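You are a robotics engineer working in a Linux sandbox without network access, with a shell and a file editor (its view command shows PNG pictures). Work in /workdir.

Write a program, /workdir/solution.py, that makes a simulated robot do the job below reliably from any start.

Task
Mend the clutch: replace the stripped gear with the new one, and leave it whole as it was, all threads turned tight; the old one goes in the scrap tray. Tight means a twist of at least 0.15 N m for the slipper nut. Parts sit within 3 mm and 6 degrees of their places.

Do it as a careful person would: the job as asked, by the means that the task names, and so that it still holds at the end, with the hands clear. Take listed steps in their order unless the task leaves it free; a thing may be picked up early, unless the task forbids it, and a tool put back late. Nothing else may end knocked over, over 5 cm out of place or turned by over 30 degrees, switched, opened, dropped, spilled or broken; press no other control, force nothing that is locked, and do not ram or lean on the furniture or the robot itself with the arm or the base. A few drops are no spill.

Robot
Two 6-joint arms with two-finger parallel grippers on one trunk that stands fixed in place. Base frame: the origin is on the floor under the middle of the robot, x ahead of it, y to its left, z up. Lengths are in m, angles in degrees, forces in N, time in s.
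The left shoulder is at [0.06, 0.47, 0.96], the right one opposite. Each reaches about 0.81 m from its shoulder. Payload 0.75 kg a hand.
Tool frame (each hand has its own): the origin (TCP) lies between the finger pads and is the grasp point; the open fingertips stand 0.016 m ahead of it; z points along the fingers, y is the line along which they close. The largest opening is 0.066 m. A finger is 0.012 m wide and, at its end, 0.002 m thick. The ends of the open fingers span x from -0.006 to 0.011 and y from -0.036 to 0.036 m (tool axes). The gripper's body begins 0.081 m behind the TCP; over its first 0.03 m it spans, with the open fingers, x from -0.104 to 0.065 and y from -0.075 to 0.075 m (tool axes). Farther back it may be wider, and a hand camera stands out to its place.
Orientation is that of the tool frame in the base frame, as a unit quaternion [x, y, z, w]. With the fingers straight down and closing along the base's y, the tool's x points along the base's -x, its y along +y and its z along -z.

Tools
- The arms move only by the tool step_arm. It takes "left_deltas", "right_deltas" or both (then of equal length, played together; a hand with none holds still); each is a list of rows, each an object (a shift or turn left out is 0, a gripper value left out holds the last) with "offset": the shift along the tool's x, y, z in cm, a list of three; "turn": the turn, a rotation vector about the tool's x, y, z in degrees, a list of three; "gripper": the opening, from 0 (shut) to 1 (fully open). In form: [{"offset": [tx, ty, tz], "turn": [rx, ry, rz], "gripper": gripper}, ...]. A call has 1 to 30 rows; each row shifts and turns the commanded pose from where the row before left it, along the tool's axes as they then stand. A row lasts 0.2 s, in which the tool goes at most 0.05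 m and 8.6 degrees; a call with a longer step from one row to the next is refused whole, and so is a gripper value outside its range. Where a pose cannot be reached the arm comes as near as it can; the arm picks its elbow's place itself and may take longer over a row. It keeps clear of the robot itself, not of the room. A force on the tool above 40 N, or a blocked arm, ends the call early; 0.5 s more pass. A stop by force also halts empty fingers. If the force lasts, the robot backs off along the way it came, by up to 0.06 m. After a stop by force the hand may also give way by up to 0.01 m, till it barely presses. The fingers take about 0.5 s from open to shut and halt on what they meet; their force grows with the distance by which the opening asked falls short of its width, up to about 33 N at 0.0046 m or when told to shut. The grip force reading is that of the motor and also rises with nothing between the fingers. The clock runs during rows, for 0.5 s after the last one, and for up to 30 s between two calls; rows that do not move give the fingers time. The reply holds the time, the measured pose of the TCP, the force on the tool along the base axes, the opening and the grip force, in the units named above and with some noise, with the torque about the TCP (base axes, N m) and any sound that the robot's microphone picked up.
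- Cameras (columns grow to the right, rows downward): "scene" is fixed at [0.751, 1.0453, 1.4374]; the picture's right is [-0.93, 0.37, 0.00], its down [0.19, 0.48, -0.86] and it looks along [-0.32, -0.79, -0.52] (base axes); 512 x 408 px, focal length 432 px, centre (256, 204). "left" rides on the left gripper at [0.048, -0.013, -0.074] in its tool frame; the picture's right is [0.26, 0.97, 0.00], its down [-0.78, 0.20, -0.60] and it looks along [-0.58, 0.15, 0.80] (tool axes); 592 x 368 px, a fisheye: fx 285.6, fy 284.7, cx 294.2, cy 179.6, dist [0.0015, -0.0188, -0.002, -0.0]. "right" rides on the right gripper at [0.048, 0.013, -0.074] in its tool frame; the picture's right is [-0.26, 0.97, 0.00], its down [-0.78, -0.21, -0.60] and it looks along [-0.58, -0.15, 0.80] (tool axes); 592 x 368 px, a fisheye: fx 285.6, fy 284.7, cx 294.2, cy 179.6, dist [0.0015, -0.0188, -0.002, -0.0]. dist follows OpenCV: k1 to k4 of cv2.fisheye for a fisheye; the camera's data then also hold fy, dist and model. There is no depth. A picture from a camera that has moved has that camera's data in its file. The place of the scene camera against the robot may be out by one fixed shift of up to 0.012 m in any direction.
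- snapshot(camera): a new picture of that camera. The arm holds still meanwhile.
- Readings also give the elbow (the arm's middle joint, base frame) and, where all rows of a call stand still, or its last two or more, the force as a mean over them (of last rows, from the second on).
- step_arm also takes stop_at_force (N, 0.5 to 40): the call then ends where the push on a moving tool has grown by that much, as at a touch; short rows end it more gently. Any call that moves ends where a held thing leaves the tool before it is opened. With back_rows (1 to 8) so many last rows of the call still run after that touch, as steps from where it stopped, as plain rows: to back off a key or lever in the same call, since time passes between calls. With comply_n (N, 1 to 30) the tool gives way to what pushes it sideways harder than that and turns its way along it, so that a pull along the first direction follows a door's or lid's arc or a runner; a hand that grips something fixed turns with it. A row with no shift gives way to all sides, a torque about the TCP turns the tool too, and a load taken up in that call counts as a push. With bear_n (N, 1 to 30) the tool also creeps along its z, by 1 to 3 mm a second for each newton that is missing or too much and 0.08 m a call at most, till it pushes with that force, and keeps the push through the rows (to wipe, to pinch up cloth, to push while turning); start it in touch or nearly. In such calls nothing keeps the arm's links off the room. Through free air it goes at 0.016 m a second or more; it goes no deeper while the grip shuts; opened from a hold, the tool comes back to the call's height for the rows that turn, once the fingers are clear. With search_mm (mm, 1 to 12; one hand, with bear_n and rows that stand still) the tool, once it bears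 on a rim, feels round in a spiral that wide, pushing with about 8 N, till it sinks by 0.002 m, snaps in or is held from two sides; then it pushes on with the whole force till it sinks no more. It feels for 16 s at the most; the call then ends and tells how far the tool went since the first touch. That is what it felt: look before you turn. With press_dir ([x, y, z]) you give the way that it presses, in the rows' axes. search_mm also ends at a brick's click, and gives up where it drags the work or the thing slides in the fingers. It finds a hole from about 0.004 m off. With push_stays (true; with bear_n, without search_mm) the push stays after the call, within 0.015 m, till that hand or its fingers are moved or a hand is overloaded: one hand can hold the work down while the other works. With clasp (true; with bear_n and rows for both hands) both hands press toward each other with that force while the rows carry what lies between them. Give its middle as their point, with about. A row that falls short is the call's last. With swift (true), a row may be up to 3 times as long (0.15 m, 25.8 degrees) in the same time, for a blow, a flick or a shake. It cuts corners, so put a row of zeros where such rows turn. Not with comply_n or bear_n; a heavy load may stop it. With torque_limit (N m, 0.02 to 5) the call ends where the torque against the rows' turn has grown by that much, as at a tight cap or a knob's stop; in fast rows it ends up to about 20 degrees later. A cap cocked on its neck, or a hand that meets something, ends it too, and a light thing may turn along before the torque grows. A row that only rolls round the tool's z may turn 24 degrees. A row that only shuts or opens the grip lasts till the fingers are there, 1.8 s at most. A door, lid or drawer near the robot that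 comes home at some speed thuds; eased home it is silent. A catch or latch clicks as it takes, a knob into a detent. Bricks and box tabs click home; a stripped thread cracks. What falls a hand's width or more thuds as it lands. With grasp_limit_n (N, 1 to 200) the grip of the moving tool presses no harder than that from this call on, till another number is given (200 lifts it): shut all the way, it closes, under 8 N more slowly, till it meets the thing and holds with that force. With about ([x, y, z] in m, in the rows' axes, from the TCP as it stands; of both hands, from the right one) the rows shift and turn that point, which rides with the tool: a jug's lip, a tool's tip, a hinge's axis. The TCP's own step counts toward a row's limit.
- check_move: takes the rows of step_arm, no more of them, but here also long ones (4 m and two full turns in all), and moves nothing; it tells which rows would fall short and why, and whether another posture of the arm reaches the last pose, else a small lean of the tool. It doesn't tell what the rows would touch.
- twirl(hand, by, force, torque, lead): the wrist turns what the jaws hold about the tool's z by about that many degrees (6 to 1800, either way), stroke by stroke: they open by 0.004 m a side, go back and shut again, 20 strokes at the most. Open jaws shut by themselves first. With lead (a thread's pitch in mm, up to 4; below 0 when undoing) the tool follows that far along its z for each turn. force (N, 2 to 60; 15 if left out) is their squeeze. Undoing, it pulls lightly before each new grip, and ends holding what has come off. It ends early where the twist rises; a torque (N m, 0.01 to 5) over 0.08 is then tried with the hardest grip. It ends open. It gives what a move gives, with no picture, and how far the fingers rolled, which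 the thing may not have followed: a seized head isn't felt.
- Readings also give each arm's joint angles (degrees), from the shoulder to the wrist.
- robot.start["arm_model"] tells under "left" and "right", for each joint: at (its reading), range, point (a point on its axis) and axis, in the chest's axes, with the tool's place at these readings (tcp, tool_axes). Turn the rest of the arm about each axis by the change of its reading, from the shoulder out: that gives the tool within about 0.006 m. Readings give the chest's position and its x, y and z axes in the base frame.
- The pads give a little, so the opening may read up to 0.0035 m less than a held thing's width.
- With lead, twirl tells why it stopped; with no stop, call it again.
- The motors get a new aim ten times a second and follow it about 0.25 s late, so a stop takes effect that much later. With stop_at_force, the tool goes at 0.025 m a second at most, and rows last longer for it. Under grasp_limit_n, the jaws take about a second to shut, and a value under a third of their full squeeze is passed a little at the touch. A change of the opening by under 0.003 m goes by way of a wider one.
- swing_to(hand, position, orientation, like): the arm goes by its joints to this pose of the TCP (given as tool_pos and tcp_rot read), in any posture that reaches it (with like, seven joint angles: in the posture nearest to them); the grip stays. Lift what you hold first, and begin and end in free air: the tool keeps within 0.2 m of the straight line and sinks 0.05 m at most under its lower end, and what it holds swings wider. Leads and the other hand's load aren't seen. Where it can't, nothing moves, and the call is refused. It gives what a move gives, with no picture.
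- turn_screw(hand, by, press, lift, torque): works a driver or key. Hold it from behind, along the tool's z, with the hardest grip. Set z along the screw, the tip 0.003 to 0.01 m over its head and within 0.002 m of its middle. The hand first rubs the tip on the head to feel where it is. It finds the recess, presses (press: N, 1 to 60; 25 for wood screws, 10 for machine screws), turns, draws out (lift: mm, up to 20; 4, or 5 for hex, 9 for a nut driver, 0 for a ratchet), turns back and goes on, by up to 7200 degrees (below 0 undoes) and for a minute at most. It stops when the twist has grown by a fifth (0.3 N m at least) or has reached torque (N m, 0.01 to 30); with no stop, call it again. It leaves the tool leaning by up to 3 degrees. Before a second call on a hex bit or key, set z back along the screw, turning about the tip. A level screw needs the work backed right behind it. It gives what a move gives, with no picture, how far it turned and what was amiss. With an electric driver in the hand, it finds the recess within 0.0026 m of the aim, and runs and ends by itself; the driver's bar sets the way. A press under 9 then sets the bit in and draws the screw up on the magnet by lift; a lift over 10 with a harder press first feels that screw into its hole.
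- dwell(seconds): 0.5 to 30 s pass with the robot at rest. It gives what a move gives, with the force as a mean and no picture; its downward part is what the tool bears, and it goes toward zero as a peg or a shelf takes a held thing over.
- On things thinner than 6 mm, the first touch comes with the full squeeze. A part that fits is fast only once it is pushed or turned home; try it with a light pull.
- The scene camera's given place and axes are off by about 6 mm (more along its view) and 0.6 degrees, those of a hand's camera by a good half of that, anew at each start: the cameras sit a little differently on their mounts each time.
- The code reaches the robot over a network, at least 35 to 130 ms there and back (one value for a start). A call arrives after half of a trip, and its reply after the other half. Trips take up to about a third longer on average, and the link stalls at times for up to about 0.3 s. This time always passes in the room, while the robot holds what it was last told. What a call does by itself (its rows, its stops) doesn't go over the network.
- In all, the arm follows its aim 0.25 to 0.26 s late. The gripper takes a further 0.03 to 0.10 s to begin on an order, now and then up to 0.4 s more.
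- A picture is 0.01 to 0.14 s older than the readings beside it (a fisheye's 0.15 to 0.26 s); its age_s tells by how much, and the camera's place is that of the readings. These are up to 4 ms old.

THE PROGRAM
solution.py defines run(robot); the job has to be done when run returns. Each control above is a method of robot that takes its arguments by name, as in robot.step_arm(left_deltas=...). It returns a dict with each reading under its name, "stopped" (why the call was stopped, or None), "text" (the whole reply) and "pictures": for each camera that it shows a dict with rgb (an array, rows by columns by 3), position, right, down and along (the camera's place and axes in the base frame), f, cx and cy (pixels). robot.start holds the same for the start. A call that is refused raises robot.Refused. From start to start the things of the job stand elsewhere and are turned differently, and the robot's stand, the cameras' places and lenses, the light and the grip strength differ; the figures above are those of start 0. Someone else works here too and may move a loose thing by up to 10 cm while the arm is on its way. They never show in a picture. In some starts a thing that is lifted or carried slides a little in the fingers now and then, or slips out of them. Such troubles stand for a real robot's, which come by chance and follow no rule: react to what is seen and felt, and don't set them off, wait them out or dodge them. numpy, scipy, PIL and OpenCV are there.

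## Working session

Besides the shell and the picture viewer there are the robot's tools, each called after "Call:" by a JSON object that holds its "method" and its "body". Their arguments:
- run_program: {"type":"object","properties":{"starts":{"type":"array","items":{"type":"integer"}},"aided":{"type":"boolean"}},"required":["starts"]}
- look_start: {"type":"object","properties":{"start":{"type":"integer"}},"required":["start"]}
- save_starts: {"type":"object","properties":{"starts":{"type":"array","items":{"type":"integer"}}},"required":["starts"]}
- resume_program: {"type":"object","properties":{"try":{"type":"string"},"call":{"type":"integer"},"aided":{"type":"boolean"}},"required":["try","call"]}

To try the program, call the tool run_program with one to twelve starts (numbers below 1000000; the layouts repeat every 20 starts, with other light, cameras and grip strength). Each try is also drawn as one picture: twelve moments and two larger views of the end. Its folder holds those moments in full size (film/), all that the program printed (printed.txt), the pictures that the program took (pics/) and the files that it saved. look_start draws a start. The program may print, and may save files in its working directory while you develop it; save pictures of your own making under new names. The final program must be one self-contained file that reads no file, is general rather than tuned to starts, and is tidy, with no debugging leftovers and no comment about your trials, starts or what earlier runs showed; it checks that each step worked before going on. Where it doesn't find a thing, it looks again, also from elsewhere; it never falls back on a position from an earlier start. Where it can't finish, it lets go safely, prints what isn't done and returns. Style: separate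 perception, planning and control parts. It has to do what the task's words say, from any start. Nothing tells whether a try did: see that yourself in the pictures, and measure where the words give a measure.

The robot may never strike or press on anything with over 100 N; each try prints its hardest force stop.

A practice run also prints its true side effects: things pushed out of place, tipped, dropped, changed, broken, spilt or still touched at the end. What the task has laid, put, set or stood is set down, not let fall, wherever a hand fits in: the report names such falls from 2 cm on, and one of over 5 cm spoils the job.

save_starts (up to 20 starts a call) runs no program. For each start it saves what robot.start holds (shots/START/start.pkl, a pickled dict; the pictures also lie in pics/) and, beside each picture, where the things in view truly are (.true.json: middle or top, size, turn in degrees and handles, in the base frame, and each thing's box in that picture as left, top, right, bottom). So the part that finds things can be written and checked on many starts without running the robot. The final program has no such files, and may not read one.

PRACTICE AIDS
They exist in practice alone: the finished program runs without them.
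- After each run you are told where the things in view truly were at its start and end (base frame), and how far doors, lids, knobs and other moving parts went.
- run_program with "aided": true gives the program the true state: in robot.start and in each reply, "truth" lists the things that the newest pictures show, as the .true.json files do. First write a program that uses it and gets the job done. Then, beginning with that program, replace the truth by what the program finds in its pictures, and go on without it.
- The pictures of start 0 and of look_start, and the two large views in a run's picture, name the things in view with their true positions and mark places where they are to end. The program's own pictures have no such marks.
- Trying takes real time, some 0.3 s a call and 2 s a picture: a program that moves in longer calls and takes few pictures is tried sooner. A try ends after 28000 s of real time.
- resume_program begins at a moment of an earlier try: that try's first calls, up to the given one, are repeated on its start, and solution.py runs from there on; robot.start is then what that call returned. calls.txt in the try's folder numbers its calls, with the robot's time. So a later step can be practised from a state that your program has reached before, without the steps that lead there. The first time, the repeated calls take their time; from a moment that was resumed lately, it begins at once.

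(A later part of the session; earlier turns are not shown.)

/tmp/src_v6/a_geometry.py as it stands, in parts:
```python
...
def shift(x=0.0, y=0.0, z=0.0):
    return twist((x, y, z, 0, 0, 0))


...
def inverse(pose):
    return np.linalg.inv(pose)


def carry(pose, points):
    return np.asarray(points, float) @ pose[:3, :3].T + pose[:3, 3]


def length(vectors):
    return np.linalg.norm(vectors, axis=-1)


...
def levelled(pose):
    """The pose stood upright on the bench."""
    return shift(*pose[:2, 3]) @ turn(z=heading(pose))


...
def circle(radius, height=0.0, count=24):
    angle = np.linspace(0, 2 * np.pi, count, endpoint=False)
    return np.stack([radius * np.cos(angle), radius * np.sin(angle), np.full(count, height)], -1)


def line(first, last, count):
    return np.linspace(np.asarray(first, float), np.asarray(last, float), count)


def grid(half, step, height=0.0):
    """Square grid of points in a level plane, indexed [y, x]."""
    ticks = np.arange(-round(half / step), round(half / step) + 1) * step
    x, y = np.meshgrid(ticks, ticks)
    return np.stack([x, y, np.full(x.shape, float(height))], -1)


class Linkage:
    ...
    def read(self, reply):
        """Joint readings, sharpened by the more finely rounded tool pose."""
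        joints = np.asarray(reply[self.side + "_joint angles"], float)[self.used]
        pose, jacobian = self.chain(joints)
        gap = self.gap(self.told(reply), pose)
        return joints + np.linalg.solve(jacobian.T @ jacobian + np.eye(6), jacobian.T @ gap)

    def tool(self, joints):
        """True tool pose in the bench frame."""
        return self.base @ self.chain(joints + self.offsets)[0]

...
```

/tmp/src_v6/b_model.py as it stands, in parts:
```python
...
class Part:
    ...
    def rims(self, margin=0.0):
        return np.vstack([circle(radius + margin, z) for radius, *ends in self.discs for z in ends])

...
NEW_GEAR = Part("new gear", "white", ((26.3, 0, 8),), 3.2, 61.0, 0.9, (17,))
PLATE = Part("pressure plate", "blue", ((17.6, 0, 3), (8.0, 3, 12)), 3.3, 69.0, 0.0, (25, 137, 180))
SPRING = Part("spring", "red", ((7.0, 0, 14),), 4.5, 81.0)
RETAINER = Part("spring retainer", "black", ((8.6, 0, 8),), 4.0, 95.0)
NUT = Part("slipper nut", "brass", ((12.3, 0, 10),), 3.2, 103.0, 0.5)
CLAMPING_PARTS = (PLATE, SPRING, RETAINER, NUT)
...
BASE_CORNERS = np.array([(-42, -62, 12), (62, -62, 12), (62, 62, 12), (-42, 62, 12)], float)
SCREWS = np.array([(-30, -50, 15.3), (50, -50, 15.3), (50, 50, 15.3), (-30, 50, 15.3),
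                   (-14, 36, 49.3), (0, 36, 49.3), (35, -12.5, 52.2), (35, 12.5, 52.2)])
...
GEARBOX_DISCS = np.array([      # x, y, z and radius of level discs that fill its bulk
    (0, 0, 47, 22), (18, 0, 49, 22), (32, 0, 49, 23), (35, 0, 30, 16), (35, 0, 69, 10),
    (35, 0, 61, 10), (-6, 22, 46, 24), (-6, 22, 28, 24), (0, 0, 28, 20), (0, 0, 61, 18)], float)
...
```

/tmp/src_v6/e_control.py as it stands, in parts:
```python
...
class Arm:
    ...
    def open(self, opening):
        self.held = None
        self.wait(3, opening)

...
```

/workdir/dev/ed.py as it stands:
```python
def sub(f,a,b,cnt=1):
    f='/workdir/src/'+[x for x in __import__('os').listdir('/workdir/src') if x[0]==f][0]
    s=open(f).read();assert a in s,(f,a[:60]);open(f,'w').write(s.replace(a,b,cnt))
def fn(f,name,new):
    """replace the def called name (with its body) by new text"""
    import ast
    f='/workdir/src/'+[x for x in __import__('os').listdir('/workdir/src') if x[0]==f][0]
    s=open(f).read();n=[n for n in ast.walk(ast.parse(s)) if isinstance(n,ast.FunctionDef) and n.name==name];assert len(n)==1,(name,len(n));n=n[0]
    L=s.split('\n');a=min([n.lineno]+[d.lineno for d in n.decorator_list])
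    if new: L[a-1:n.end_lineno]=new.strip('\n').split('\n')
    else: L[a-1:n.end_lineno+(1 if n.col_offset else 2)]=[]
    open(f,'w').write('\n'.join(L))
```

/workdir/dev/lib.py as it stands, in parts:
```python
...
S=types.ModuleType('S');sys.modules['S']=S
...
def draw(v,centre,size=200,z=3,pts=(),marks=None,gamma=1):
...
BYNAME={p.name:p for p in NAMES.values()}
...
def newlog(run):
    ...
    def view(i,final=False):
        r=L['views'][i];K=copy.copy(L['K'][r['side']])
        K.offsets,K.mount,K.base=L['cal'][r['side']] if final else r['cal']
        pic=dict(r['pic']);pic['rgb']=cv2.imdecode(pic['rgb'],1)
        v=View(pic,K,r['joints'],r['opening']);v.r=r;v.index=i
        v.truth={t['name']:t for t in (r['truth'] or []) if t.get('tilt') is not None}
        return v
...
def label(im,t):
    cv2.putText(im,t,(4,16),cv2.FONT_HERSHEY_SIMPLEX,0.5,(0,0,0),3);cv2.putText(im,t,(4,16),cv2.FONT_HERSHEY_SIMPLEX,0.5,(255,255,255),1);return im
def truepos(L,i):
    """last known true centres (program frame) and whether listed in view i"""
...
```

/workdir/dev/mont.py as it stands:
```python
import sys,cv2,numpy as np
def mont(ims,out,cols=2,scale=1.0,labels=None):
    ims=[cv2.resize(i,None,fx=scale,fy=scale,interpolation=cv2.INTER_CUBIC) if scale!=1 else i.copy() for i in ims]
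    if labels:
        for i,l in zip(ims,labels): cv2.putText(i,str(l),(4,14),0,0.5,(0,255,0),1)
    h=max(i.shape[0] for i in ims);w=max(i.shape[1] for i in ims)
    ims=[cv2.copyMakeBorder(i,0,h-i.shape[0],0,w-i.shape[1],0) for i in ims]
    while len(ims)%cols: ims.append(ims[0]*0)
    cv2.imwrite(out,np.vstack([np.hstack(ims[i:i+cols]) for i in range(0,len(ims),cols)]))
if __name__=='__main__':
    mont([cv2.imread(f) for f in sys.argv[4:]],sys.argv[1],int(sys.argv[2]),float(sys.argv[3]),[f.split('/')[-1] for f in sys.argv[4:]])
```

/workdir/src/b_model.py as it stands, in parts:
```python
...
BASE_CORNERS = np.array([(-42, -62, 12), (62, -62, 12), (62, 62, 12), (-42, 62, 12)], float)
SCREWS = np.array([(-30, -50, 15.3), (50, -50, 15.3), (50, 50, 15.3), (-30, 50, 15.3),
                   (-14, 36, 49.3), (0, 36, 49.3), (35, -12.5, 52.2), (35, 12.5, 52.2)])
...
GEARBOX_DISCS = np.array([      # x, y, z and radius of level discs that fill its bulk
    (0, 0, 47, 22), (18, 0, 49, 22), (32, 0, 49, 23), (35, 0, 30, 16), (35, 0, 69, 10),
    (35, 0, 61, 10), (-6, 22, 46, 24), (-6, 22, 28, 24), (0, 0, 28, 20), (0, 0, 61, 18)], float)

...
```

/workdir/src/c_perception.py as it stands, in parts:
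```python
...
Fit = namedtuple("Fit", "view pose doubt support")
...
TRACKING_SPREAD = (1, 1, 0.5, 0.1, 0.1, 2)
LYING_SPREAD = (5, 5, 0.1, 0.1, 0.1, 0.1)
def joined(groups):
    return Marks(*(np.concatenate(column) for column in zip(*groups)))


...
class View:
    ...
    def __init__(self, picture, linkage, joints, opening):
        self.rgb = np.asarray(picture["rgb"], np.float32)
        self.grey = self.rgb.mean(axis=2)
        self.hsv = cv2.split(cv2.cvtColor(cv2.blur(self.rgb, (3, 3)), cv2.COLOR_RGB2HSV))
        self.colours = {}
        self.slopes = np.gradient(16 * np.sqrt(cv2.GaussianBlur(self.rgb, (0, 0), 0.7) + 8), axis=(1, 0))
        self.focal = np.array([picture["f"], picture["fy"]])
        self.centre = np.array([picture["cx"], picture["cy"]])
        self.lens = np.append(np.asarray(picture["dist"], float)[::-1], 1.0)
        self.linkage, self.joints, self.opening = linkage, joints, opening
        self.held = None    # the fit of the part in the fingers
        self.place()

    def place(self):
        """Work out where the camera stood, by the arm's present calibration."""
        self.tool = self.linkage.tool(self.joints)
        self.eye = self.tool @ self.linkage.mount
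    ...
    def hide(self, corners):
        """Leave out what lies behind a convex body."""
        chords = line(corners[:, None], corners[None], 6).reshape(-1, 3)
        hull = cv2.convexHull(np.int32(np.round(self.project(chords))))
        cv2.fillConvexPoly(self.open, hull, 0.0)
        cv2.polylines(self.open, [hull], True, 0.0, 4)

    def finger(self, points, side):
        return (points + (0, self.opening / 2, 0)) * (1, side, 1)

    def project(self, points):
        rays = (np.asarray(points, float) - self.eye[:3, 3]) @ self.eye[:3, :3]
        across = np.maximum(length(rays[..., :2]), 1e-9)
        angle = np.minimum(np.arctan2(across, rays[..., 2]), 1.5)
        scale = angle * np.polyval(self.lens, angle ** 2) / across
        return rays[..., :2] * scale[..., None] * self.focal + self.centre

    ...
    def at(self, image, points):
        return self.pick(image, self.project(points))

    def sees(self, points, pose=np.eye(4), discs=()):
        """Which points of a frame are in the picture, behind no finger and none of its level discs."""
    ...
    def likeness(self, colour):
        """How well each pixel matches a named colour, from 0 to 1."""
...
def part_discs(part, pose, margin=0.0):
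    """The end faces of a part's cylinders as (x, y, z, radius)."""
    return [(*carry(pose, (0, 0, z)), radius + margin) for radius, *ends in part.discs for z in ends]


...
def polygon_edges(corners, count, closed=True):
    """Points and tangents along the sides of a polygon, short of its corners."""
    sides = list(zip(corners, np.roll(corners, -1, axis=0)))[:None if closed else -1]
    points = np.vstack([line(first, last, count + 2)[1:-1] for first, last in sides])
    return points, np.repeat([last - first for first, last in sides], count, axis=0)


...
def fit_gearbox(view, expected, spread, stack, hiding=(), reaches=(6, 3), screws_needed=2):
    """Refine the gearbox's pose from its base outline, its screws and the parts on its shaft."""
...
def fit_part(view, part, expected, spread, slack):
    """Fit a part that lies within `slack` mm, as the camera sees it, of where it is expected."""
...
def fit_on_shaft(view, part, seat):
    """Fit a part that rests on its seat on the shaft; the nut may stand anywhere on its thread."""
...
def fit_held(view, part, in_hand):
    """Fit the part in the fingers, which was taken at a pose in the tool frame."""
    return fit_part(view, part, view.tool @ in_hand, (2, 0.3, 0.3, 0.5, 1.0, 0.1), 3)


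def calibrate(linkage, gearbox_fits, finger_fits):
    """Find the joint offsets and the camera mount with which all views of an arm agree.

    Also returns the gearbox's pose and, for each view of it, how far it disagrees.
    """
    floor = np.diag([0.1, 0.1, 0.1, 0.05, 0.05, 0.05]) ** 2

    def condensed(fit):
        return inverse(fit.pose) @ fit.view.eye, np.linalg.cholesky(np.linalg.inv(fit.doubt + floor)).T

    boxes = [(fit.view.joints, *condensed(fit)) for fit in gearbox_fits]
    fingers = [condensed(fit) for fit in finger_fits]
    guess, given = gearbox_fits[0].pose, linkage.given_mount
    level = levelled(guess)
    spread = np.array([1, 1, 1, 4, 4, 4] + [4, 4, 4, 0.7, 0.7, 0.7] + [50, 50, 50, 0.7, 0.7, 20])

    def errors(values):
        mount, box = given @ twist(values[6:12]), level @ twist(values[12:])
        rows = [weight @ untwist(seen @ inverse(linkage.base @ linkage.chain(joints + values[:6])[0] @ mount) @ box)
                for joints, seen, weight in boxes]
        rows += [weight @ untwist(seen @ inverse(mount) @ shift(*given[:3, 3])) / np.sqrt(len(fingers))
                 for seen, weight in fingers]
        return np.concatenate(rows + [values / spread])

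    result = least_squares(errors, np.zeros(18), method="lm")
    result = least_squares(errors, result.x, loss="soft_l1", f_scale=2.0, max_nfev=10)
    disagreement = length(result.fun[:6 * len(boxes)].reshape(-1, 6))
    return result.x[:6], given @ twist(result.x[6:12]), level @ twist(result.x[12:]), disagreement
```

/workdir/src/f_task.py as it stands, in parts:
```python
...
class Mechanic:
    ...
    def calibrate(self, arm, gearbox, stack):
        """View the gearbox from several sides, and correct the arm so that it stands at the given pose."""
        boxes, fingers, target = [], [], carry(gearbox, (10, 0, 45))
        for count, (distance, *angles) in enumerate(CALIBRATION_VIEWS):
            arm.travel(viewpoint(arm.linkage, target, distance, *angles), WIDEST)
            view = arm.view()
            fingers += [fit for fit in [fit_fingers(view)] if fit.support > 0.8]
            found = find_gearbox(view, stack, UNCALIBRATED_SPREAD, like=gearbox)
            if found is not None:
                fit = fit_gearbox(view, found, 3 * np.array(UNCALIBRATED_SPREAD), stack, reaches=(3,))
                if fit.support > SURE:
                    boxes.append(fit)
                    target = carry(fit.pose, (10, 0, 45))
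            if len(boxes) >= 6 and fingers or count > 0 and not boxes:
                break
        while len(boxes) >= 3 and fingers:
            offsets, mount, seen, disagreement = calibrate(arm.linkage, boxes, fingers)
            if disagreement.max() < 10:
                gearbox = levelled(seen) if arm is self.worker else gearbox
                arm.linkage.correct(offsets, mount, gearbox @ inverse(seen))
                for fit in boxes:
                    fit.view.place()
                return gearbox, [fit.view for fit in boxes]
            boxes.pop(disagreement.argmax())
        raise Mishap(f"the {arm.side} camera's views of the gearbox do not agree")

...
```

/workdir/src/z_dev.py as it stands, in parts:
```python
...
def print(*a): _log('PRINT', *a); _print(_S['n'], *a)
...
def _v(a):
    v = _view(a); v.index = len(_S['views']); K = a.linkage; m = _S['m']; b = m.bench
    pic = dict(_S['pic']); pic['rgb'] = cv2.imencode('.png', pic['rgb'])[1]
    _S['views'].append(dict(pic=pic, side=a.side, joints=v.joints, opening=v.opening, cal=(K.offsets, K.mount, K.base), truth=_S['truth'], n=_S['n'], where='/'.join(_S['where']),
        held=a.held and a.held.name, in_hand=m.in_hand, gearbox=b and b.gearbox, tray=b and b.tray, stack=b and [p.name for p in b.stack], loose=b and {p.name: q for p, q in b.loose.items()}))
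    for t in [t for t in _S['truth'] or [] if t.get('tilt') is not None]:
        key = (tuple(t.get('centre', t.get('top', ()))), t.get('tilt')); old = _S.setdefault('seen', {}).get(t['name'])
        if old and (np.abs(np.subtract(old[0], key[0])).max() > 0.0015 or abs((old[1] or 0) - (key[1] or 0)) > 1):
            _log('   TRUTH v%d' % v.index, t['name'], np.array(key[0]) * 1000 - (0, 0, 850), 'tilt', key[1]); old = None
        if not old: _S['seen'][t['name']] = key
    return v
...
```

View /tmp/m.png

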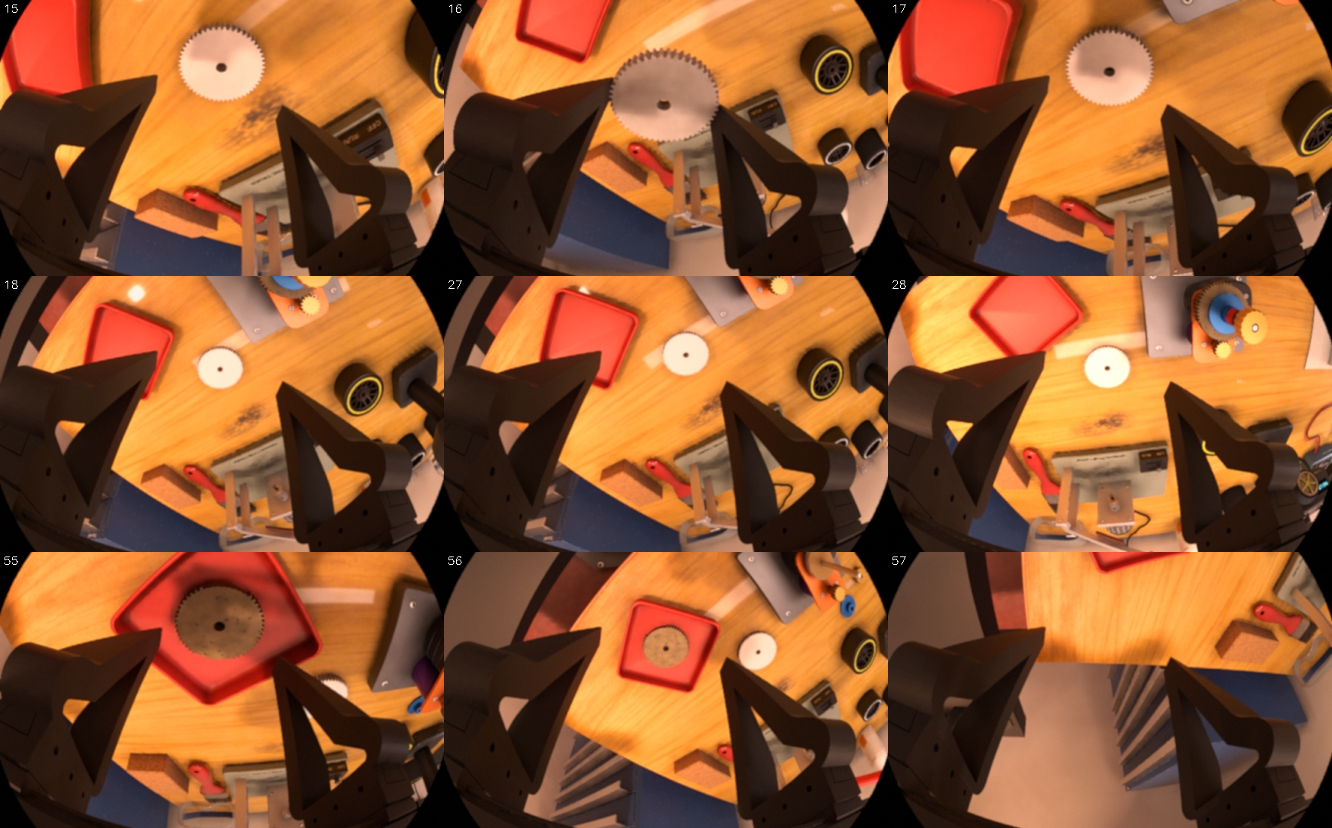

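```bash
cd /workdir/dev; cat > t_cast.py <<'EOF'
from lib import *
def finger_rgb(v):
    pts=np.vstack([carry(v.tool,v.finger(line((3,6,-5),(3,22,-45),30)+(x,0,0),s)) for s in(-1,1) for x in (-2,2,6,10)])
    c=v.at(cv2.blur(v.rgb,(5,5)),pts);c=c[c.max(axis=1)<90]
    return c.mean(axis=0)
def chroma(c): return np.array([c[1]/c[0],c[2]/c[0]])
if __name__=='__main__':
  R=[]
  for d in sorted(glob.glob('/workdir/runs/02[0-7]_*')):
    if not os.path.exists(d+'/log.pkl'): continue
    L=newlog(os.path.basename(d));F=[];W=[];B=[];G=[];T=[]
    for i,r in enumerate(L['views']):
        if r['gearbox'] is None or r['side']!='left': continue
        if not(i%6==0 or r['held'] in('new gear','stripped gear')): continue
        v=L['view'](i)
        F.append(chroma(finger_rgb(v)))
        w=v.rgb[(v.likeness('wood')>.9)&(v.rgb[...,0]<245)]
        if len(w)>2000: W.append(chroma(w.mean(axis=0)))
        b=0.88*polygon_edges(BASE_CORNERS,10)[0]+0.12*BASE_CORNERS.mean(axis=0);b=b[v.sees(b,r['gearbox'],[*GEARBOX_DISCS,(0,0,69,28),(0,0,110,14)])]
        if len(b)>12 and not r['held']: B.append(chroma(np.median(v.at(v.rgb,carry(r['gearbox'],b)),axis=0)))
        if r['held'] in('new gear','stripped gear'):
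            c=v.at(v.rgb,carry(v.tool@r['in_hand'],circle(15,8,40)));c=c[c[:,0]<245]
            if len(c)>5:(G if r['held']=='new gear' else T).append(chroma(np.median(c,axis=0)))
    if G and T and B and W: R.append((os.path.basename(d),np.median(F,axis=0),np.std(F,axis=0),np.median(W,axis=0),np.median(B,axis=0),np.std(B,axis=0),np.median(G,axis=0),np.median(T,axis=0)))
  pickle.dump(R,open('/tmp/cast.pkl','wb'))
  R.sort(key=lambda r:r[6][1]);print('finger sd wood base sd white tan')
  for r in R[:6]+R[6:-4:8]+R[-4:]: print(*r)
  A=np.log(np.array([[r[k] for k in(1,3,4,6,7)] for r in R]))
  print('median',np.exp(np.median(A,axis=0)).ravel());print('raw sd',A[:,3].std(axis=0),A[:,4].std(axis=0))
  for k,n in enumerate('finger wood base'.split()): print(n,100*(A[:,3]-A[:,k]).std(axis=0),100*(A[:,4]-A[:,k]).std(axis=0))
EOF
python t_cast.py; ls ../shots | wc -l
```

```text
finger sd wood base sd white tan
027_start212 [0.57 0.35] [0.02 0.03] [0.63 0.24] [0.76 0.66] [0.02 0.03] [0.73 0.59] [0.63 0.39]
022_start110 [0.67 0.4 ] [0.02 0.04] [0.69 0.31] [0.9  0.79] [0.08 0.16] [0.83 0.69] [0.75 0.46]
022_start118 [0.61 0.37] [0.03 0.05] [0.66 0.28] [0.82 0.76] [0.02 0.04] [0.82 0.73] [0.72 0.48]
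023_start139 [0.64 0.38] [0.03 0.05] [0.68 0.31] [0.88 0.81] [0.02 0.04] [0.84 0.74] [0.72 0.46]
021_start73 [0.62 0.34] [0.03 0.06] [0.67 0.29] [0.84 0.75] [0.02 0.02] [0.86 0.74] [0.72 0.47]
027_start219 [0.66 0.43] [0.03 0.06] [0.68 0.3 ] [0.83 0.73] [0.02 0.02] [0.84 0.74] [0.71 0.45]
027_start214 [0.67 0.38] [0.04 0.05] [0.7  0.31] [0.86 0.77] [0.05 0.1 ] [0.85 0.74] [0.7  0.43]
022_start94 [0.61 0.3 ] [0.03 0.06] [0.69 0.3 ] [0.88 0.77] [0.03 0.05] [0.86 0.76] [0.74 0.5 ]
020_start79 [0.67 0.44] [0.04 0.07] [0.72 0.32] [0.93 0.86] [0.03 0.06] [0.89 0.79] [0.75 0.47]
021_start86 [0.6  0.32] [0.04 0.05] [0.72 0.33] [0.85 0.75] [0.01 0.02] [0.92 0.83] [0.73 0.43]
021_start82 [0.66 0.42] [0.02 0.05] [0.78 0.42] [0.88 0.83] [0.01 0.02] [0.99 0.96] [0.75 0.47]
022_start99 [0.63 0.4 ] [0.01 0.03] [0.75 0.4 ] [0.91 0.88] [0.03 0.03] [0.98 0.97] [0.78 0.57]
021_start88 [0.74 0.45] [0.04 0.07] [0.86 0.45] [1.   0.97] [0.02 0.03] [1.09 1.04] [0.86 0.59]
020_start75 [0.74 0.47] [0.03 0.06] [0.86 0.46] [1.03 1.05] [0.01 0.01] [1.07 1.06] [0.89 0.63]
median [0.66 0.38 0.7  0.31 0.89 0.81 0.88 0.78 0.75 0.48]
raw sd [0.07 0.11] [0.05 0.08]
finger [ 5.33 11.54] [ 3.54 10.97]
wood [2.6  4.61] [3.15 8.87]
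base [4.4  6.97] [2.3 5.8]
20
```

Call:
{"method": "save_starts", "body": {"starts": [300,301,302,303,304,305,306,307,308,309,310,311,312,313,314,315,316,317,318,319]}}

```text
shots/300: start.pkl, pics/000_scene.true.json, pics/000_right.true.json, pics/000_left.true.json
shots/301: start.pkl, pics/000_scene.true.json, pics/000_right.true.json, pics/000_left.true.json
shots/302: start.pkl, pics/000_scene.true.json, pics/000_right.true.json, pics/000_left.true.json
shots/303: start.pkl, pics/000_scene.true.json, pics/000_right.true.json, pics/000_left.true.json
shots/304: start.pkl, pics/000_scene.true.json, pics/000_right.true.json, pics/000_left.true.json
shots/305: start.pkl, pics/000_scene.true.json, pics/000_right.true.json, pics/000_left.true.json
shots/306: start.pkl, pics/000_scene.true.json, pics/000_right.true.json, pics/000_left.true.json
shots/307: start.pkl, pics/000_scene.true.json, pics/000_right.true.json, pics/000_left.true.json
shots/308: start.pkl, pics/000_scene.true.json, pics/000_right.true.json, pics/000_left.true.json
shots/309: start.pkl, pics/000_scene.true.json, pics/000_right.true.json, pics/000_left.true.json
shots/310: start.pkl, pics/000_scene.true.json, pics/000_right.true.json, pics/000_left.true.json
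shots/311: start.pkl, pics/000_scene.true.json, pics/000_right.true.json, pics/000_left.true.json
shots/312: start.pkl, pics/000_scene.true.json, pics/000_right.true.json, pics/000_left.true.json
shots/313: start.pkl, pics/000_scene.true.json, pics/000_right.true.json, pics/000_left.true.json
shots/314: start.pkl, pics/000_scene.true.json, pics/000_right.true.json, pics/000_left.true.json
shots/315: start.pkl, pics/000_scene.true.json, pics/000_right.true.json, pics/000_left.true.json
shots/316: start.pkl, pics/000_scene.true.json, pics/000_right.true.json, pics/000_left.true.json
shots/317: start.pkl, pics/000_scene.true.json, pics/000_right.true.json, pics/000_left.true.json
shots/318: start.pkl, pics/000_scene.true.json, pics/000_right.true.json, pics/000_left.true.json
shots/319: start.pkl, pics/000_scene.true.json, pics/000_right.true.json, pics/000_left.true.json
```

```bash
cd /workdir/dev; cat > t_cast.py <<'EOF'
from lib import *
def chroma(c): return np.stack([c[...,1]/c[...,0],c[...,2]/c[...,0]],-1)
def wood(v):
    h,t,l=v.hsv
    return chroma(cv2.blur(v.rgb,(3,3))[(h>20)&(h<60)&(t>.45)&(l>130)&(l<220)&(v.open>0)][::10])
if __name__=='__main__':
  R=[]
  for d in sorted(glob.glob('/workdir/runs/02[0-7]_*')):
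    if not os.path.exists(d+'/log.pkl'): continue
    L=newlog(os.path.basename(d));W=[];B=[];G=[];T=[]
    g0=next((r['gearbox'] for r in L['views'] if r['gearbox'] is not None),None)
    if g0 is None: continue
    for i,r in enumerate(L['views']):
        if r['side']!='left': continue
        if not(r['gearbox'] is None or r['held'] in('new gear','stripped gear')): continue
        v=L['view'](i,True)
        if r['gearbox'] is None:
            W.append(wood(v))
            b=0.88*polygon_edges(BASE_CORNERS,10)[0]+0.12*BASE_CORNERS.mean(axis=0);b=b[v.sees(b,g0,[*GEARBOX_DISCS,(0,0,69,28),(0,0,110,14)])]
            c=v.at(v.rgb,carry(g0,b));B.append(chroma(c[c.max(axis=1)<220]))
        else:
            c=v.at(v.rgb,carry(v.tool@r['in_hand'],circle(15,8,40)));c=c[c.max(axis=1)<220]
            if len(c)>5:(G if r['held']=='new gear' else T).append(chroma(c))
    m=lambda X:np.median(np.vstack(X),axis=0)
    if G and T: R.append((os.path.basename(d),m(W[:1]),m(W),m(B),m(G),m(T)))
  pickle.dump(R,open('/tmp/cast.pkl','wb'))
  R.sort(key=lambda r:r[4][1]);print('wood0 wood base white tan')
  for r in R[:5]+R[5:-4:8]+R[-4:]: print(*r)
  A=np.log(np.array([r[1:] for r in R]))
  print('median',np.exp(np.median(A,axis=0)).ravel());print('raw sd',100*A[:,3].std(axis=0),100*A[:,4].std(axis=0))
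  for k,n in enumerate('wood0 wood base'.split()): print(n,100*(A[:,3]-A[:,k]).std(axis=0),100*(A[:,4]-A[:,k]).std(axis=0))
EOF
python t_cast.py
```

```text
wood0 wood base white tan
027_start212 [0.67 0.47] [0.6  0.25] [0.76 0.67] [0.72 0.58] [0.63 0.39]
023_start139 [0.68 0.32] [0.67 0.29] [0.87 0.82] [0.83 0.72] [0.72 0.45]
027_start219 [0.68 0.31] [0.67 0.28] [0.87 0.81] [0.83 0.72] [0.72 0.46]
027_start214 [0.68 0.3 ] [0.68 0.3 ] [0.88 0.8 ] [0.85 0.73] [0.72 0.44]
027_start229 [0.68 0.29] [0.68 0.28] [0.87 0.8 ] [0.85 0.73] [0.74 0.47]
022_start101 [0.69 0.34] [0.67 0.29] [0.84 0.77] [0.84 0.73] [0.72 0.44]
022_start117 [0.7  0.31] [0.68 0.29] [0.9  0.83] [0.88 0.77] [0.77 0.5 ]
020_start58 [0.69 0.35] [0.68 0.3 ] [0.88 0.83] [0.87 0.79] [0.77 0.53]
027_start226 [0.72 0.33] [0.72 0.33] [0.92 0.88] [0.91 0.83] [0.77 0.48]
021_start82 [0.69 0.35] [0.73 0.37] [0.88 0.85] [0.92 0.87] [0.74 0.46]
022_start99 [0.68 0.34] [0.68 0.33] [0.85 0.82] [0.96 0.92] [0.78 0.56]
020_start75 [0.83 0.44] [0.81 0.41] [1.02 1.04] [1.02 0.98] [0.89 0.62]
median [0.7  0.33 0.69 0.3  0.89 0.84 0.87 0.77 0.76 0.48]
raw sd [5.45 8.73] [5.16 8.45]
wood0 [ 3.95 13.31] [ 3.43 13.11]
wood [2.61 4.6 ] [2.86 8.38]
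base [3.37 5.27] [2.13 5.3 ]
```

```bash
cd /workdir; sed -n '/^class Linkage/,$p' src/a_geometry.py | head -50; dev/tr.sh 027_start229 820 965 'settle|feel|roll' | cut -c1-120
```

```text
class Linkage:
    """Kinematics of one arm, with the corrections that calibration finds."""

    def __init__(self, start, side):
        model = start["arm_model"][side]
        chest = frame(1000 * np.asarray(start["chest position"]), start["chest axes"])
        self.side = side
        self.used = length(np.asarray(model["axis"], float)) > 0.5
        self.home = np.asarray(model["at"], float)[self.used]
        self.limits = np.asarray(model["range"], float)[self.used]
        self.pivots = carry(chest, 1000 * np.asarray(model["point"])[self.used])
        self.axes = unit(np.asarray(model["axis"], float)[self.used]) @ chest[:3, :3].T
        self.home_tool = chest @ frame(1000 * np.asarray(model["tcp"]), model["tool_axes"])
        picture = start["pictures"][side]
        eye = frame(1000 * np.asarray(picture["position"]),
                    [picture["right"], picture["down"], picture["along"]])
        self.given_mount = inverse(self.chain(self.read(start))[0]) @ eye
        self.mount = self.given_mount
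        self.offsets = np.zeros(6)
        self.base = shift(z=-USUAL_BENCH_HEIGHT)
        self.calibrated = False

    def correct(self, offsets, mount, displacement):
        self.offsets, self.mount, self.base = offsets, mount, displacement @ self.base
        self.calibrated = True

    def chain(self, joints):
        """Uncorrected tool pose in the base frame, and its Jacobian."""
        pose, pivots, axes = np.eye(4), [], []
        for pivot, axis, angle in zip(self.pivots, self.axes, joints - self.home):
            pivots.append(carry(pose, pivot))
            axes.append(pose[:3, :3] @ axis)
            link = turn(*(axis * angle))
            link[:3, 3] = pivot - link[:3, :3] @ pivot
            pose = pose @ link
        pose = pose @ self.home_tool
        sweep = np.radians(np.cross(axes, pose[:3, 3] - pivots))
        return pose, np.hstack([sweep, axes]).T

    @staticmethod
    def gap(goal, pose):
        return np.concatenate([goal[:3, 3] - pose[:3, 3], untwist(goal @ inverse(pose))[3:]])

    def told(self, reply):
        """Tool pose as the robot reports it."""
        axes = Rotation.from_quat(reply[self.side + "_tcp_rot"]).as_matrix().T
        return frame(1000 * np.asarray(reply[self.side + "_tool_pos"]), axes)

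    def read(self, reply):
        """Joint readings, sharpened by the more finely rounded tool pose."""
821 TRUTH v65 slipper nut [318. 60. 114.] tilt 0
821 track_gearbox v65 -> True [0] [342.61 64.66 -0.03 -0.05 -0.05 1.22] [342.51 64.76 112.97]
821 sight_on_shaft v65 slipper nut -> 5.86 [0] True
821 > tighten 
821 > bring slipper nut on the shaft
823 track_gearbox v66 -> True [0] [342.71 64.67 0.17 -0.04 -0.05 1.18] [342.61 64.74 113.17]
831 idle_torque left -> 0.07 [8] 
835 track_gearbox v67 -> True [0] [342.52 64.99 -0.04 0. -0.02 1.15] [342.48 64.99 112.96]
835 sight_on_shaft v67 slipper nut -> 5.32 [0] True
846 track_gearbox v68 -> True [0] [341.54 65.23 -0.29 -0.03 0.08 0.58] [341.69 65.29 112.71]
846 sight_on_shaft v68 slipper nut -> 5.22 [0] True
859 TRUTH v69 slipper nut [317. 61. 112.] tilt 0
859 track_gearbox v69 -> True [0] [341.6 65.32 -0.48 -0.03 0.06 0.57] [341.72 65.38 112.52]
859 sight_on_shaft v69 slipper nut -> 4.19 [0] True
869 track_gearbox v70 -> False [0] [341.6 65.32 -0.48 -0.03 0.06 0.57] [341.72 65.38 112.52]
869 PRINT Setback: the gearbox is not seen where it stood.
869 > tighten 
869 > bring slipper nut on the shaft
873 track_gearbox v71 -> True [0] [342.3 65.19 -0.17 -0.05 -0.04 0.62] [342.23 65.28 112.83]
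881 idle_torque left -> 0.06 [8] 
885 track_gearbox v72 -> True [0] [341.95 65.28 0.17 0. -0.04 0.54] [341.87 65.28 113.17]
885 sight_on_shaft v72 slipper nut -> 3.64 [0] True
894 track_gearbox v73 -> False [0] [341.95 65.28 0.17 0. -0.04 0.54] [341.87 65.28 113.17]
894 PRINT Setback: the gearbox is not seen where it stood.
894 > tighten 
894 > bring slipper nut on the shaft
898 track_gearbox v74 -> True [0] [342. 65.41 -0.1 -0.04 -0.02 0.69] [341.95 65.48 112.9 ]
906 idle_torque left -> 0.08 [8] 
910 track_gearbox v75 -> True [0] [342.15 65.26 -0.04 -0.01 -0.01 0.52] [342.12 65.28 112.96]
910 sight_on_shaft v75 slipper nut -> 2.34 [0] True
924 TRUTH v76 slipper nut [317. 61. 110.] tilt 0
924 track_gearbox v76 -> True [0] [341.29 65.43 -0.54 -0.01 0.1 0.58] [341.5 65.46 112.46]
924 sight_on_shaft v76 slipper nut -> 1.76 [0] True
957 track_gearbox v77 -> False [0] [341.29 65.43 -0.54 -0.01 0.1 0.58] [341.5 65.46 112.46]
957 PRINT Setback: the gearbox is not seen where it stood.
957 > tighten 
957 > bring slipper nut on the shaft
961 track_gearbox v78 -> True [0] [341.96 65.34 -0.03 -0.03 -0.01 0.65] [341.95 65.4 112.97]
```

```bash
cd /workdir/dev; cat > /tmp/a.py <<'EOF'
import sys;sys.path.insert(0,'/workdir/dev')
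from lib import *
L=newlog('027_start229');ims=[]
rec=[];h=S.hits
def hh(v,p,m): rec.append((int(h(v,p,m)),len(m.points),m)); return h(v,p,m)
S.hits=hh
for i in (69,70,73,77):
    v=L['view'](i);rec.clear()
    fit=fit_gearbox(v,levelled(v.r['gearbox']),TRACKING_SPREAD,[NEW_GEAR,PLATE,SPRING,RETAINER],part_discs(NUT,shift(z=NUT.seat+3),3.0))
    print(i,fit.support,[r[:2] for r in rec])
    ims.append(label(draw(v,v.project(carry(fit.pose,(10,0,30))),220,2,carry(fit.pose,SCREWS),joined([r[2] for r in rec])),str(i)))
mont(ims,'/tmp/m.png',2,1)
EOF
python /tmp/a.py
```

```text
69 0.6956521739130435 [(6, 6), (16, 16)]
70 0.6521739130434783 [(6, 6), (15, 18)]
73 0.625 [(6, 6), (15, 17)]
77 0.64 [(6, 6), (16, 18)]
```

View /tmp/m.png

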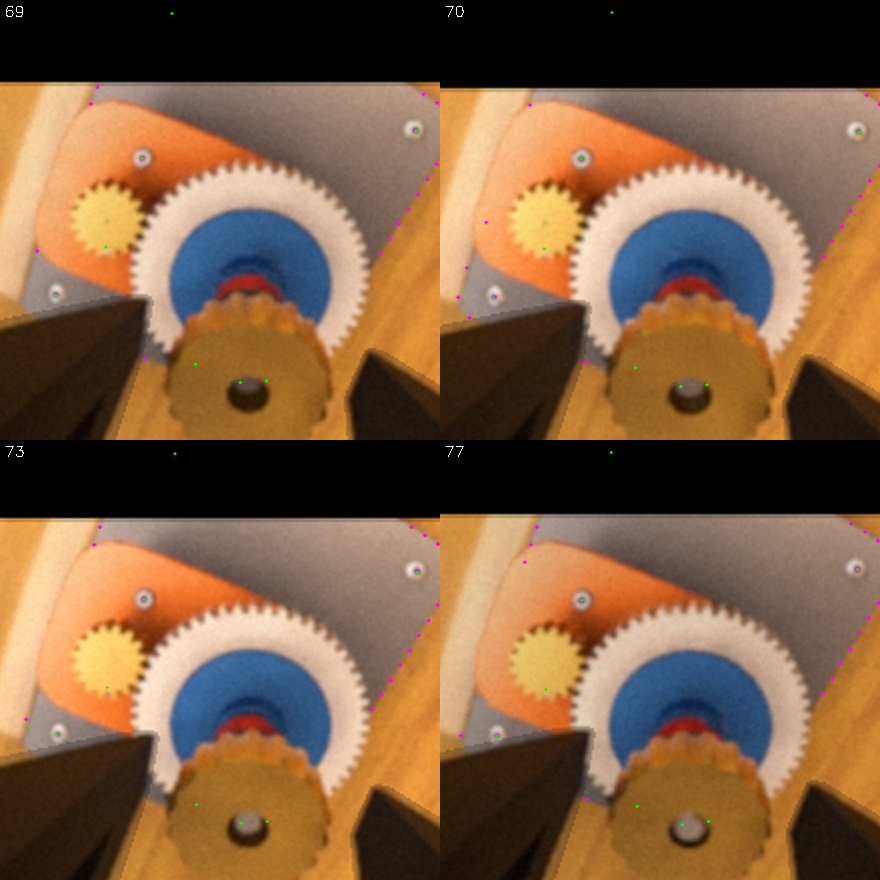

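```bash
cd /workdir/dev; cat > /tmp/a.py <<'EOF'
import sys;sys.path.insert(0,'/workdir/dev')
from lib import *
ims=[]
for run,idx in (('027_start229',(70,71)),('027_start226',None)):
  L=newlog(run)
  idx=idx or [i for i,r in enumerate(L['views']) if 'unscrew' in r['where']][3:4]
  for i in idx:
    v=L['view'](i);G=v.r['gearbox']
    g=grid(40,0.2,50)+(30,0,0)
    im=np.uint8(v.at(v.rgb,carry(G,g))[...,::-1]).copy()
    for x,y,z,r in GEARBOX_DISCS[:3]: cv2.circle(im,(int((y+40)*5),int((x+10)*5)),int(r*5),(0,255,0))
    for x,y,r in((45,12,11),(45,-12,11)): cv2.circle(im,(int((y+40)*5),int((x+10)*5)),int(r*5),(255,0,255))
    ims.append(im)
mont(ims,'/tmp/m.png',3,1)
EOF
python /tmp/a.py
```

```text
(no output)
```

View /tmp/m.png

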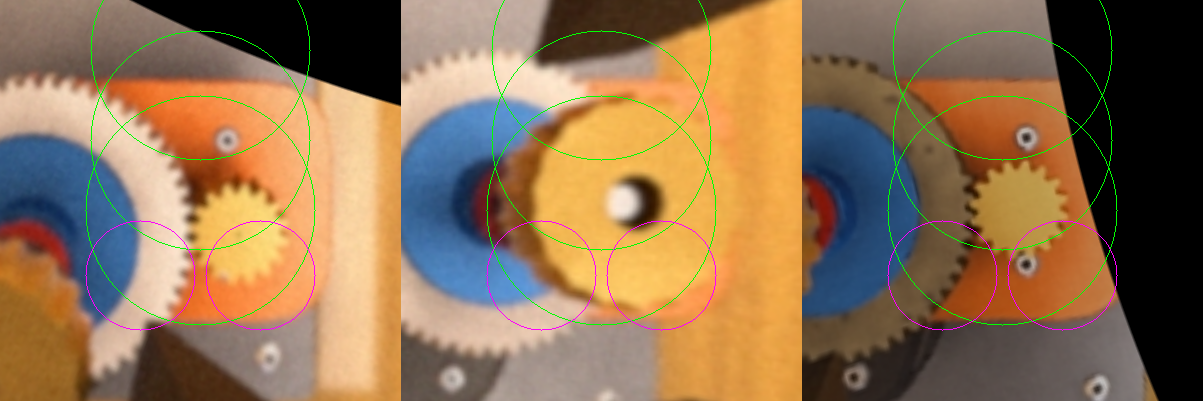

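```bash
cd /workdir; cat > dev/t_reg.py <<'EOF'
"""supports of the checks on logged views; argv: out.pkl [balance]"""
from lib import *
from multiprocessing import Pool
BAL=len(sys.argv)>2
def one(d):
    L=newlog(os.path.basename(d));R=[];run=os.path.basename(d)
    g0=next((r['gearbox'] for r in L['views'] if r['gearbox'] is not None),None)
    if g0 is None: return R
    if BAL:
        for s in('left','right'):
            fits=[Fit(L['view'](i,True),r['gearbox'] if r['gearbox'] is not None else g0,None,1) for i,r in enumerate(L['views']) if r['side']==s and r['where'].endswith('calibrate')]
            if fits: L['K'][s].gains=colour_gains(fits);R.append(('gains',run,s,L['K'][s].gains.max()))
    for i,r in enumerate(L['views']):
        if r['gearbox'] is None or r['where'].endswith('calibrate'): continue
        v=L['view'](i);G=r['gearbox'];st=[BYNAME[n] for n in r['stack']];w=r['where'].split('/')[-1]
        if r['held']:
            p=BYNAME[r['held']];f=fit_held(v,p,r['in_hand']);v.hide(carry(f.pose,p.rims(2.0)));R.append(('held '+p.colour,run,i,f.support))
        if length((v.tool[:3,3]-G[:3,3])[:2])<20 and w in('unscrew','tighten','take_from_shaft','put_on_shaft'):
            f=fit_gearbox(v,levelled(G),TRACKING_SPREAD,[p for p in st if p!=NUT],part_discs(NUT,shift(z=NUT.seat+3),3.0) if NUT in st else ())
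            R.append(('track',run,i,f.support))
            if not r['held']:
                p=[NEW_GEAR,*CLAMPING_PARTS][len(st)] if w=='put_on_shaft' else st[-1]
                if p!=NUT or i%3==0: R.append(('shaft '+p.colour,run,i,fit_on_shaft(v,p,carry(f.pose,(0,0,p.seat))).support))
        elif w in('take_from_bench','set_down') and not r['held'] and r['truth']:
            T=truepos(L,i);p=min(T,key=lambda p:length(T[p][0]-v.tool[:3,3]));c=T[p][0]
            if T[p][1] and length((c-v.tool[:3,3])[:2])<20:
                z=c[2]-p.height/2;z=0 if z<2 else z
                R.append(('bench '+p.colour,run,i,fit_part(v,p,shift(*c[:2],z),LYING_SPREAD,8).support))
    return R
if __name__=='__main__':
    D=[d for d in sorted(glob.glob('/workdir/runs/02[1237]_*'))+['/workdir/runs/020_start75'] if os.path.exists(d+'/log.pkl')]
    R=sum(Pool(2).map(one,D,1),[]);pickle.dump(R,open(sys.argv[1],'wb'))
    for k in sorted({r[0] for r in R}):
        x=sorted([r for r in R if r[0]==k],key=lambda r:r[3]*(-1 if k=='gains' else 1));print(k,len(x),'med %.2f p5 %.2f'%(x[len(x)//2][3],x[len(x)//20][3]),' '.join('%.2f:%s/%s'%(r[3],r[1][9:],r[2]) for r in x[:4]))
EOF
cd dev; time python t_reg.py /tmp/reg0.pkl 2>&1 | tail -22
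cat > /tmp/e2.py <<'EOF'
import sys; sys.path.insert(0,'/workdir/dev')
from ed import *
sub('b','''    (0, 0, 47, 22), (18, 0, 49, 22), (32, 0, 49, 23), (35, 0, 30, 16), (35, 0, 69, 10),
    (35, 0, 61, 10), (-6''','''    (0, 0, 47, 22), (18, 0, 49, 24), (32, 0, 49, 24), (44, -12, 49, 13), (44, 12, 49, 13), (35, 0, 30, 16),
    (35, 0, 69, 10), (35, 0, 61, 10), (-6''')
sub('b','''SCREWS = ''','''BASE_COLOUR = np.array([1.0, 0.9, 0.86])    # its shares of red, green and blue in the usual light
SCREWS = ''')
sub('a','''        self.calibrated = False

    def correct(self, offsets, mount, displacement):
        self.offsets, self.mount, self.base = offsets, mount, displacement @ self.base
''','''        self.gains = np.ones(3)     # of the camera's colour channels
        self.calibrated = False

    def correct(self, offsets, mount, displacement, gains):
        self.offsets, self.mount, self.base, self.gains = offsets, mount, displacement @ self.base, gains
''')
sub('c','''        self.rgb = np.asarray(picture["rgb"], np.float32)
        self.grey = self.rgb.mean(axis=2)
        self.hsv = cv2.split(cv2.cvtColor(cv2.blur(self.rgb, (3, 3)), cv2.COLOR_RGB2HSV))
        self.colours = {}
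        self.slopes = np.gradient(16 * np.sqrt(cv2.GaussianBlur(self.rgb, (0, 0), 0.7) + 8), axis=(1, 0))
''','''        self.raw = np.asarray(picture["rgb"], np.float32)
''')
sub('c','''        self.place()

    def place(self):
        """Work out where the camera stood, by the arm's present calibration."""
''','''        self.develop()

    def develop(self):
        """Work out the colours, and where the camera stood, by the arm's present calibration."""
        self.rgb = np.minimum(self.raw * np.float32(self.linkage.gains), 255)
        self.grey = self.rgb.mean(axis=2)
        self.hsv = cv2.split(cv2.cvtColor(cv2.blur(self.rgb, (3, 3)), cv2.COLOR_RGB2HSV))
        self.colours = {}
        self.slopes = np.gradient(16 * np.sqrt(cv2.GaussianBlur(self.rgb, (0, 0), 0.7) + 8), axis=(1, 0))
''')
sub('c','''def calibrate(linkage''','''def colour_gains(gearbox_fits):
    """The gains that take a camera's colour cast off the gearbox's grey base."""
    points = 0.88 * polygon_edges(BASE_CORNERS, 10)[0] + 0.12 * BASE_CORNERS.mean(axis=0)
    colours = np.vstack([fit.view.at(fit.view.raw, carry(fit.pose, points))
                         [fit.view.sees(points, fit.pose, GEARBOX_DISCS)] for fit in gearbox_fits]) + 1
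    gains = BASE_COLOUR * np.median(colours[:, :1] / colours, axis=0)
    return gains / gains.min()


def calibrate(linkage''')
sub('f','gearbox @ inverse(seen))','gearbox @ inverse(seen), colour_gains(boxes))')
sub('f','fit.view.place()','fit.view.develop()')
sub('z','cal=(K.offsets, K.mount, K.base), truth','cal=(K.offsets, K.mount, K.base), gains=K.gains, truth')
s=open('/workdir/dev/lib.py').read()
s=s.replace("        pic=dict(r['pic'])","        if 'gains' in r: K.gains=r['gains']\n        pic=dict(r['pic'])")
open('/workdir/dev/lib.py','w').write(s)
EOF
python /tmp/e2.py; grep -n "\.place()" ../src/*.py; time python t_reg.py /tmp/reg1.pkl b 2>&1 | tail -22
```

```text
held black 85 med 0.94 p5 0.88 0.84:86/26 0.85:96/28 0.87:82/26 0.87:73/56
held blue 87 med 0.91 p5 0.88 0.86:212/51 0.88:70/41 0.88:86/41 0.88:118/35
held brass 88 med 0.89 p5 0.85 0.81:129/63 0.84:67/25 0.84:214/23 0.84:86/50
held red 85 med 0.86 p5 0.79 0.66:229/34 0.76:94/28 0.78:103/37 0.78:97/35
held tan 133 med 0.84 p5 0.76 0.66:212/54 0.73:99/74 0.74:101/37 0.75:99/187
held white 74 med 0.87 p5 0.83 0.45:212/16 0.81:216/42 0.82:103/19 0.83:82/43
shaft black 85 med 0.88 p5 0.80 0.76:83/56 0.78:218/60 0.79:82/53 0.80:221/26
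shaft blue 86 med 0.82 p5 0.79 0.78:86/42 0.78:82/47 0.78:98/56 0.79:216/46
shaft brass 295 med 0.85 p5 0.79 0.76:215/15 0.77:75/57 0.77:118/69 0.78:86/57
shaft red 85 med 0.86 p5 0.82 0.79:75/45 0.80:88/58 0.80:82/50 0.81:88/31
shaft tan 45 med 0.82 p5 0.78 0.76:212/53 0.78:129/36 0.78:218/37 0.78:229/39
shaft white 41 med 0.86 p5 0.82 0.80:215/46 0.81:75/39 0.82:89/51 0.83:88/52
track 1401 med 0.96 p5 0.82 0.62:229/73 0.64:229/77 0.65:229/70 0.69:111/70
gains 67 med 1.05 p5 1.14 1.29:212/left 1.21:75/left 1.19:218/right 1.14:88/left
held black 85 med 0.94 p5 0.87 0.85:86/26 0.85:96/28 0.87:82/26 0.87:221/62
held blue 87 med 0.91 p5 0.88 0.88:70/41 0.88:86/41 0.88:118/35 0.88:86/32
held brass 88 med 0.89 p5 0.85 0.81:129/63 0.84:67/25 0.85:214/23 0.85:129/62
held red 85 med 0.86 p5 0.80 0.67:229/34 0.77:94/28 0.78:97/35 0.79:103/37
held tan 133 med 0.84 p5 0.78 0.73:99/74 0.75:99/187 0.77:101/48 0.77:99/98
held white 74 med 0.88 p5 0.84 0.83:103/19 0.83:82/43 0.83:216/42 0.84:221/53
shaft black 85 med 0.88 p5 0.78 0.73:148/62 0.74:148/28 0.77:221/26 0.78:221/63
shaft blue 86 med 0.82 p5 0.79 0.78:75/42 0.78:82/47 0.79:86/42 0.79:216/46
shaft brass 295 med 0.86 p5 0.80 0.76:215/15 0.78:75/57 0.78:206/21 0.78:86/57
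shaft red 85 med 0.86 p5 0.83 0.80:82/50 0.81:86/45 0.82:86/28 0.83:73/54
shaft tan 45 med 0.82 p5 0.79 0.78:129/36 0.78:218/37 0.79:229/39 0.79:216/38
shaft white 41 med 0.86 p5 0.82 0.80:215/46 0.80:75/39 0.82:89/51 0.82:148/53
track 1401 med 0.97 p5 0.92 0.70:229/70 0.75:229/69 0.75:229/73 0.75:229/77
real	1m14.606s
user	2m20.322s
sys	0m5.401s

real	1m21.246s
user	2m35.237s
sys	0m3.043s
```

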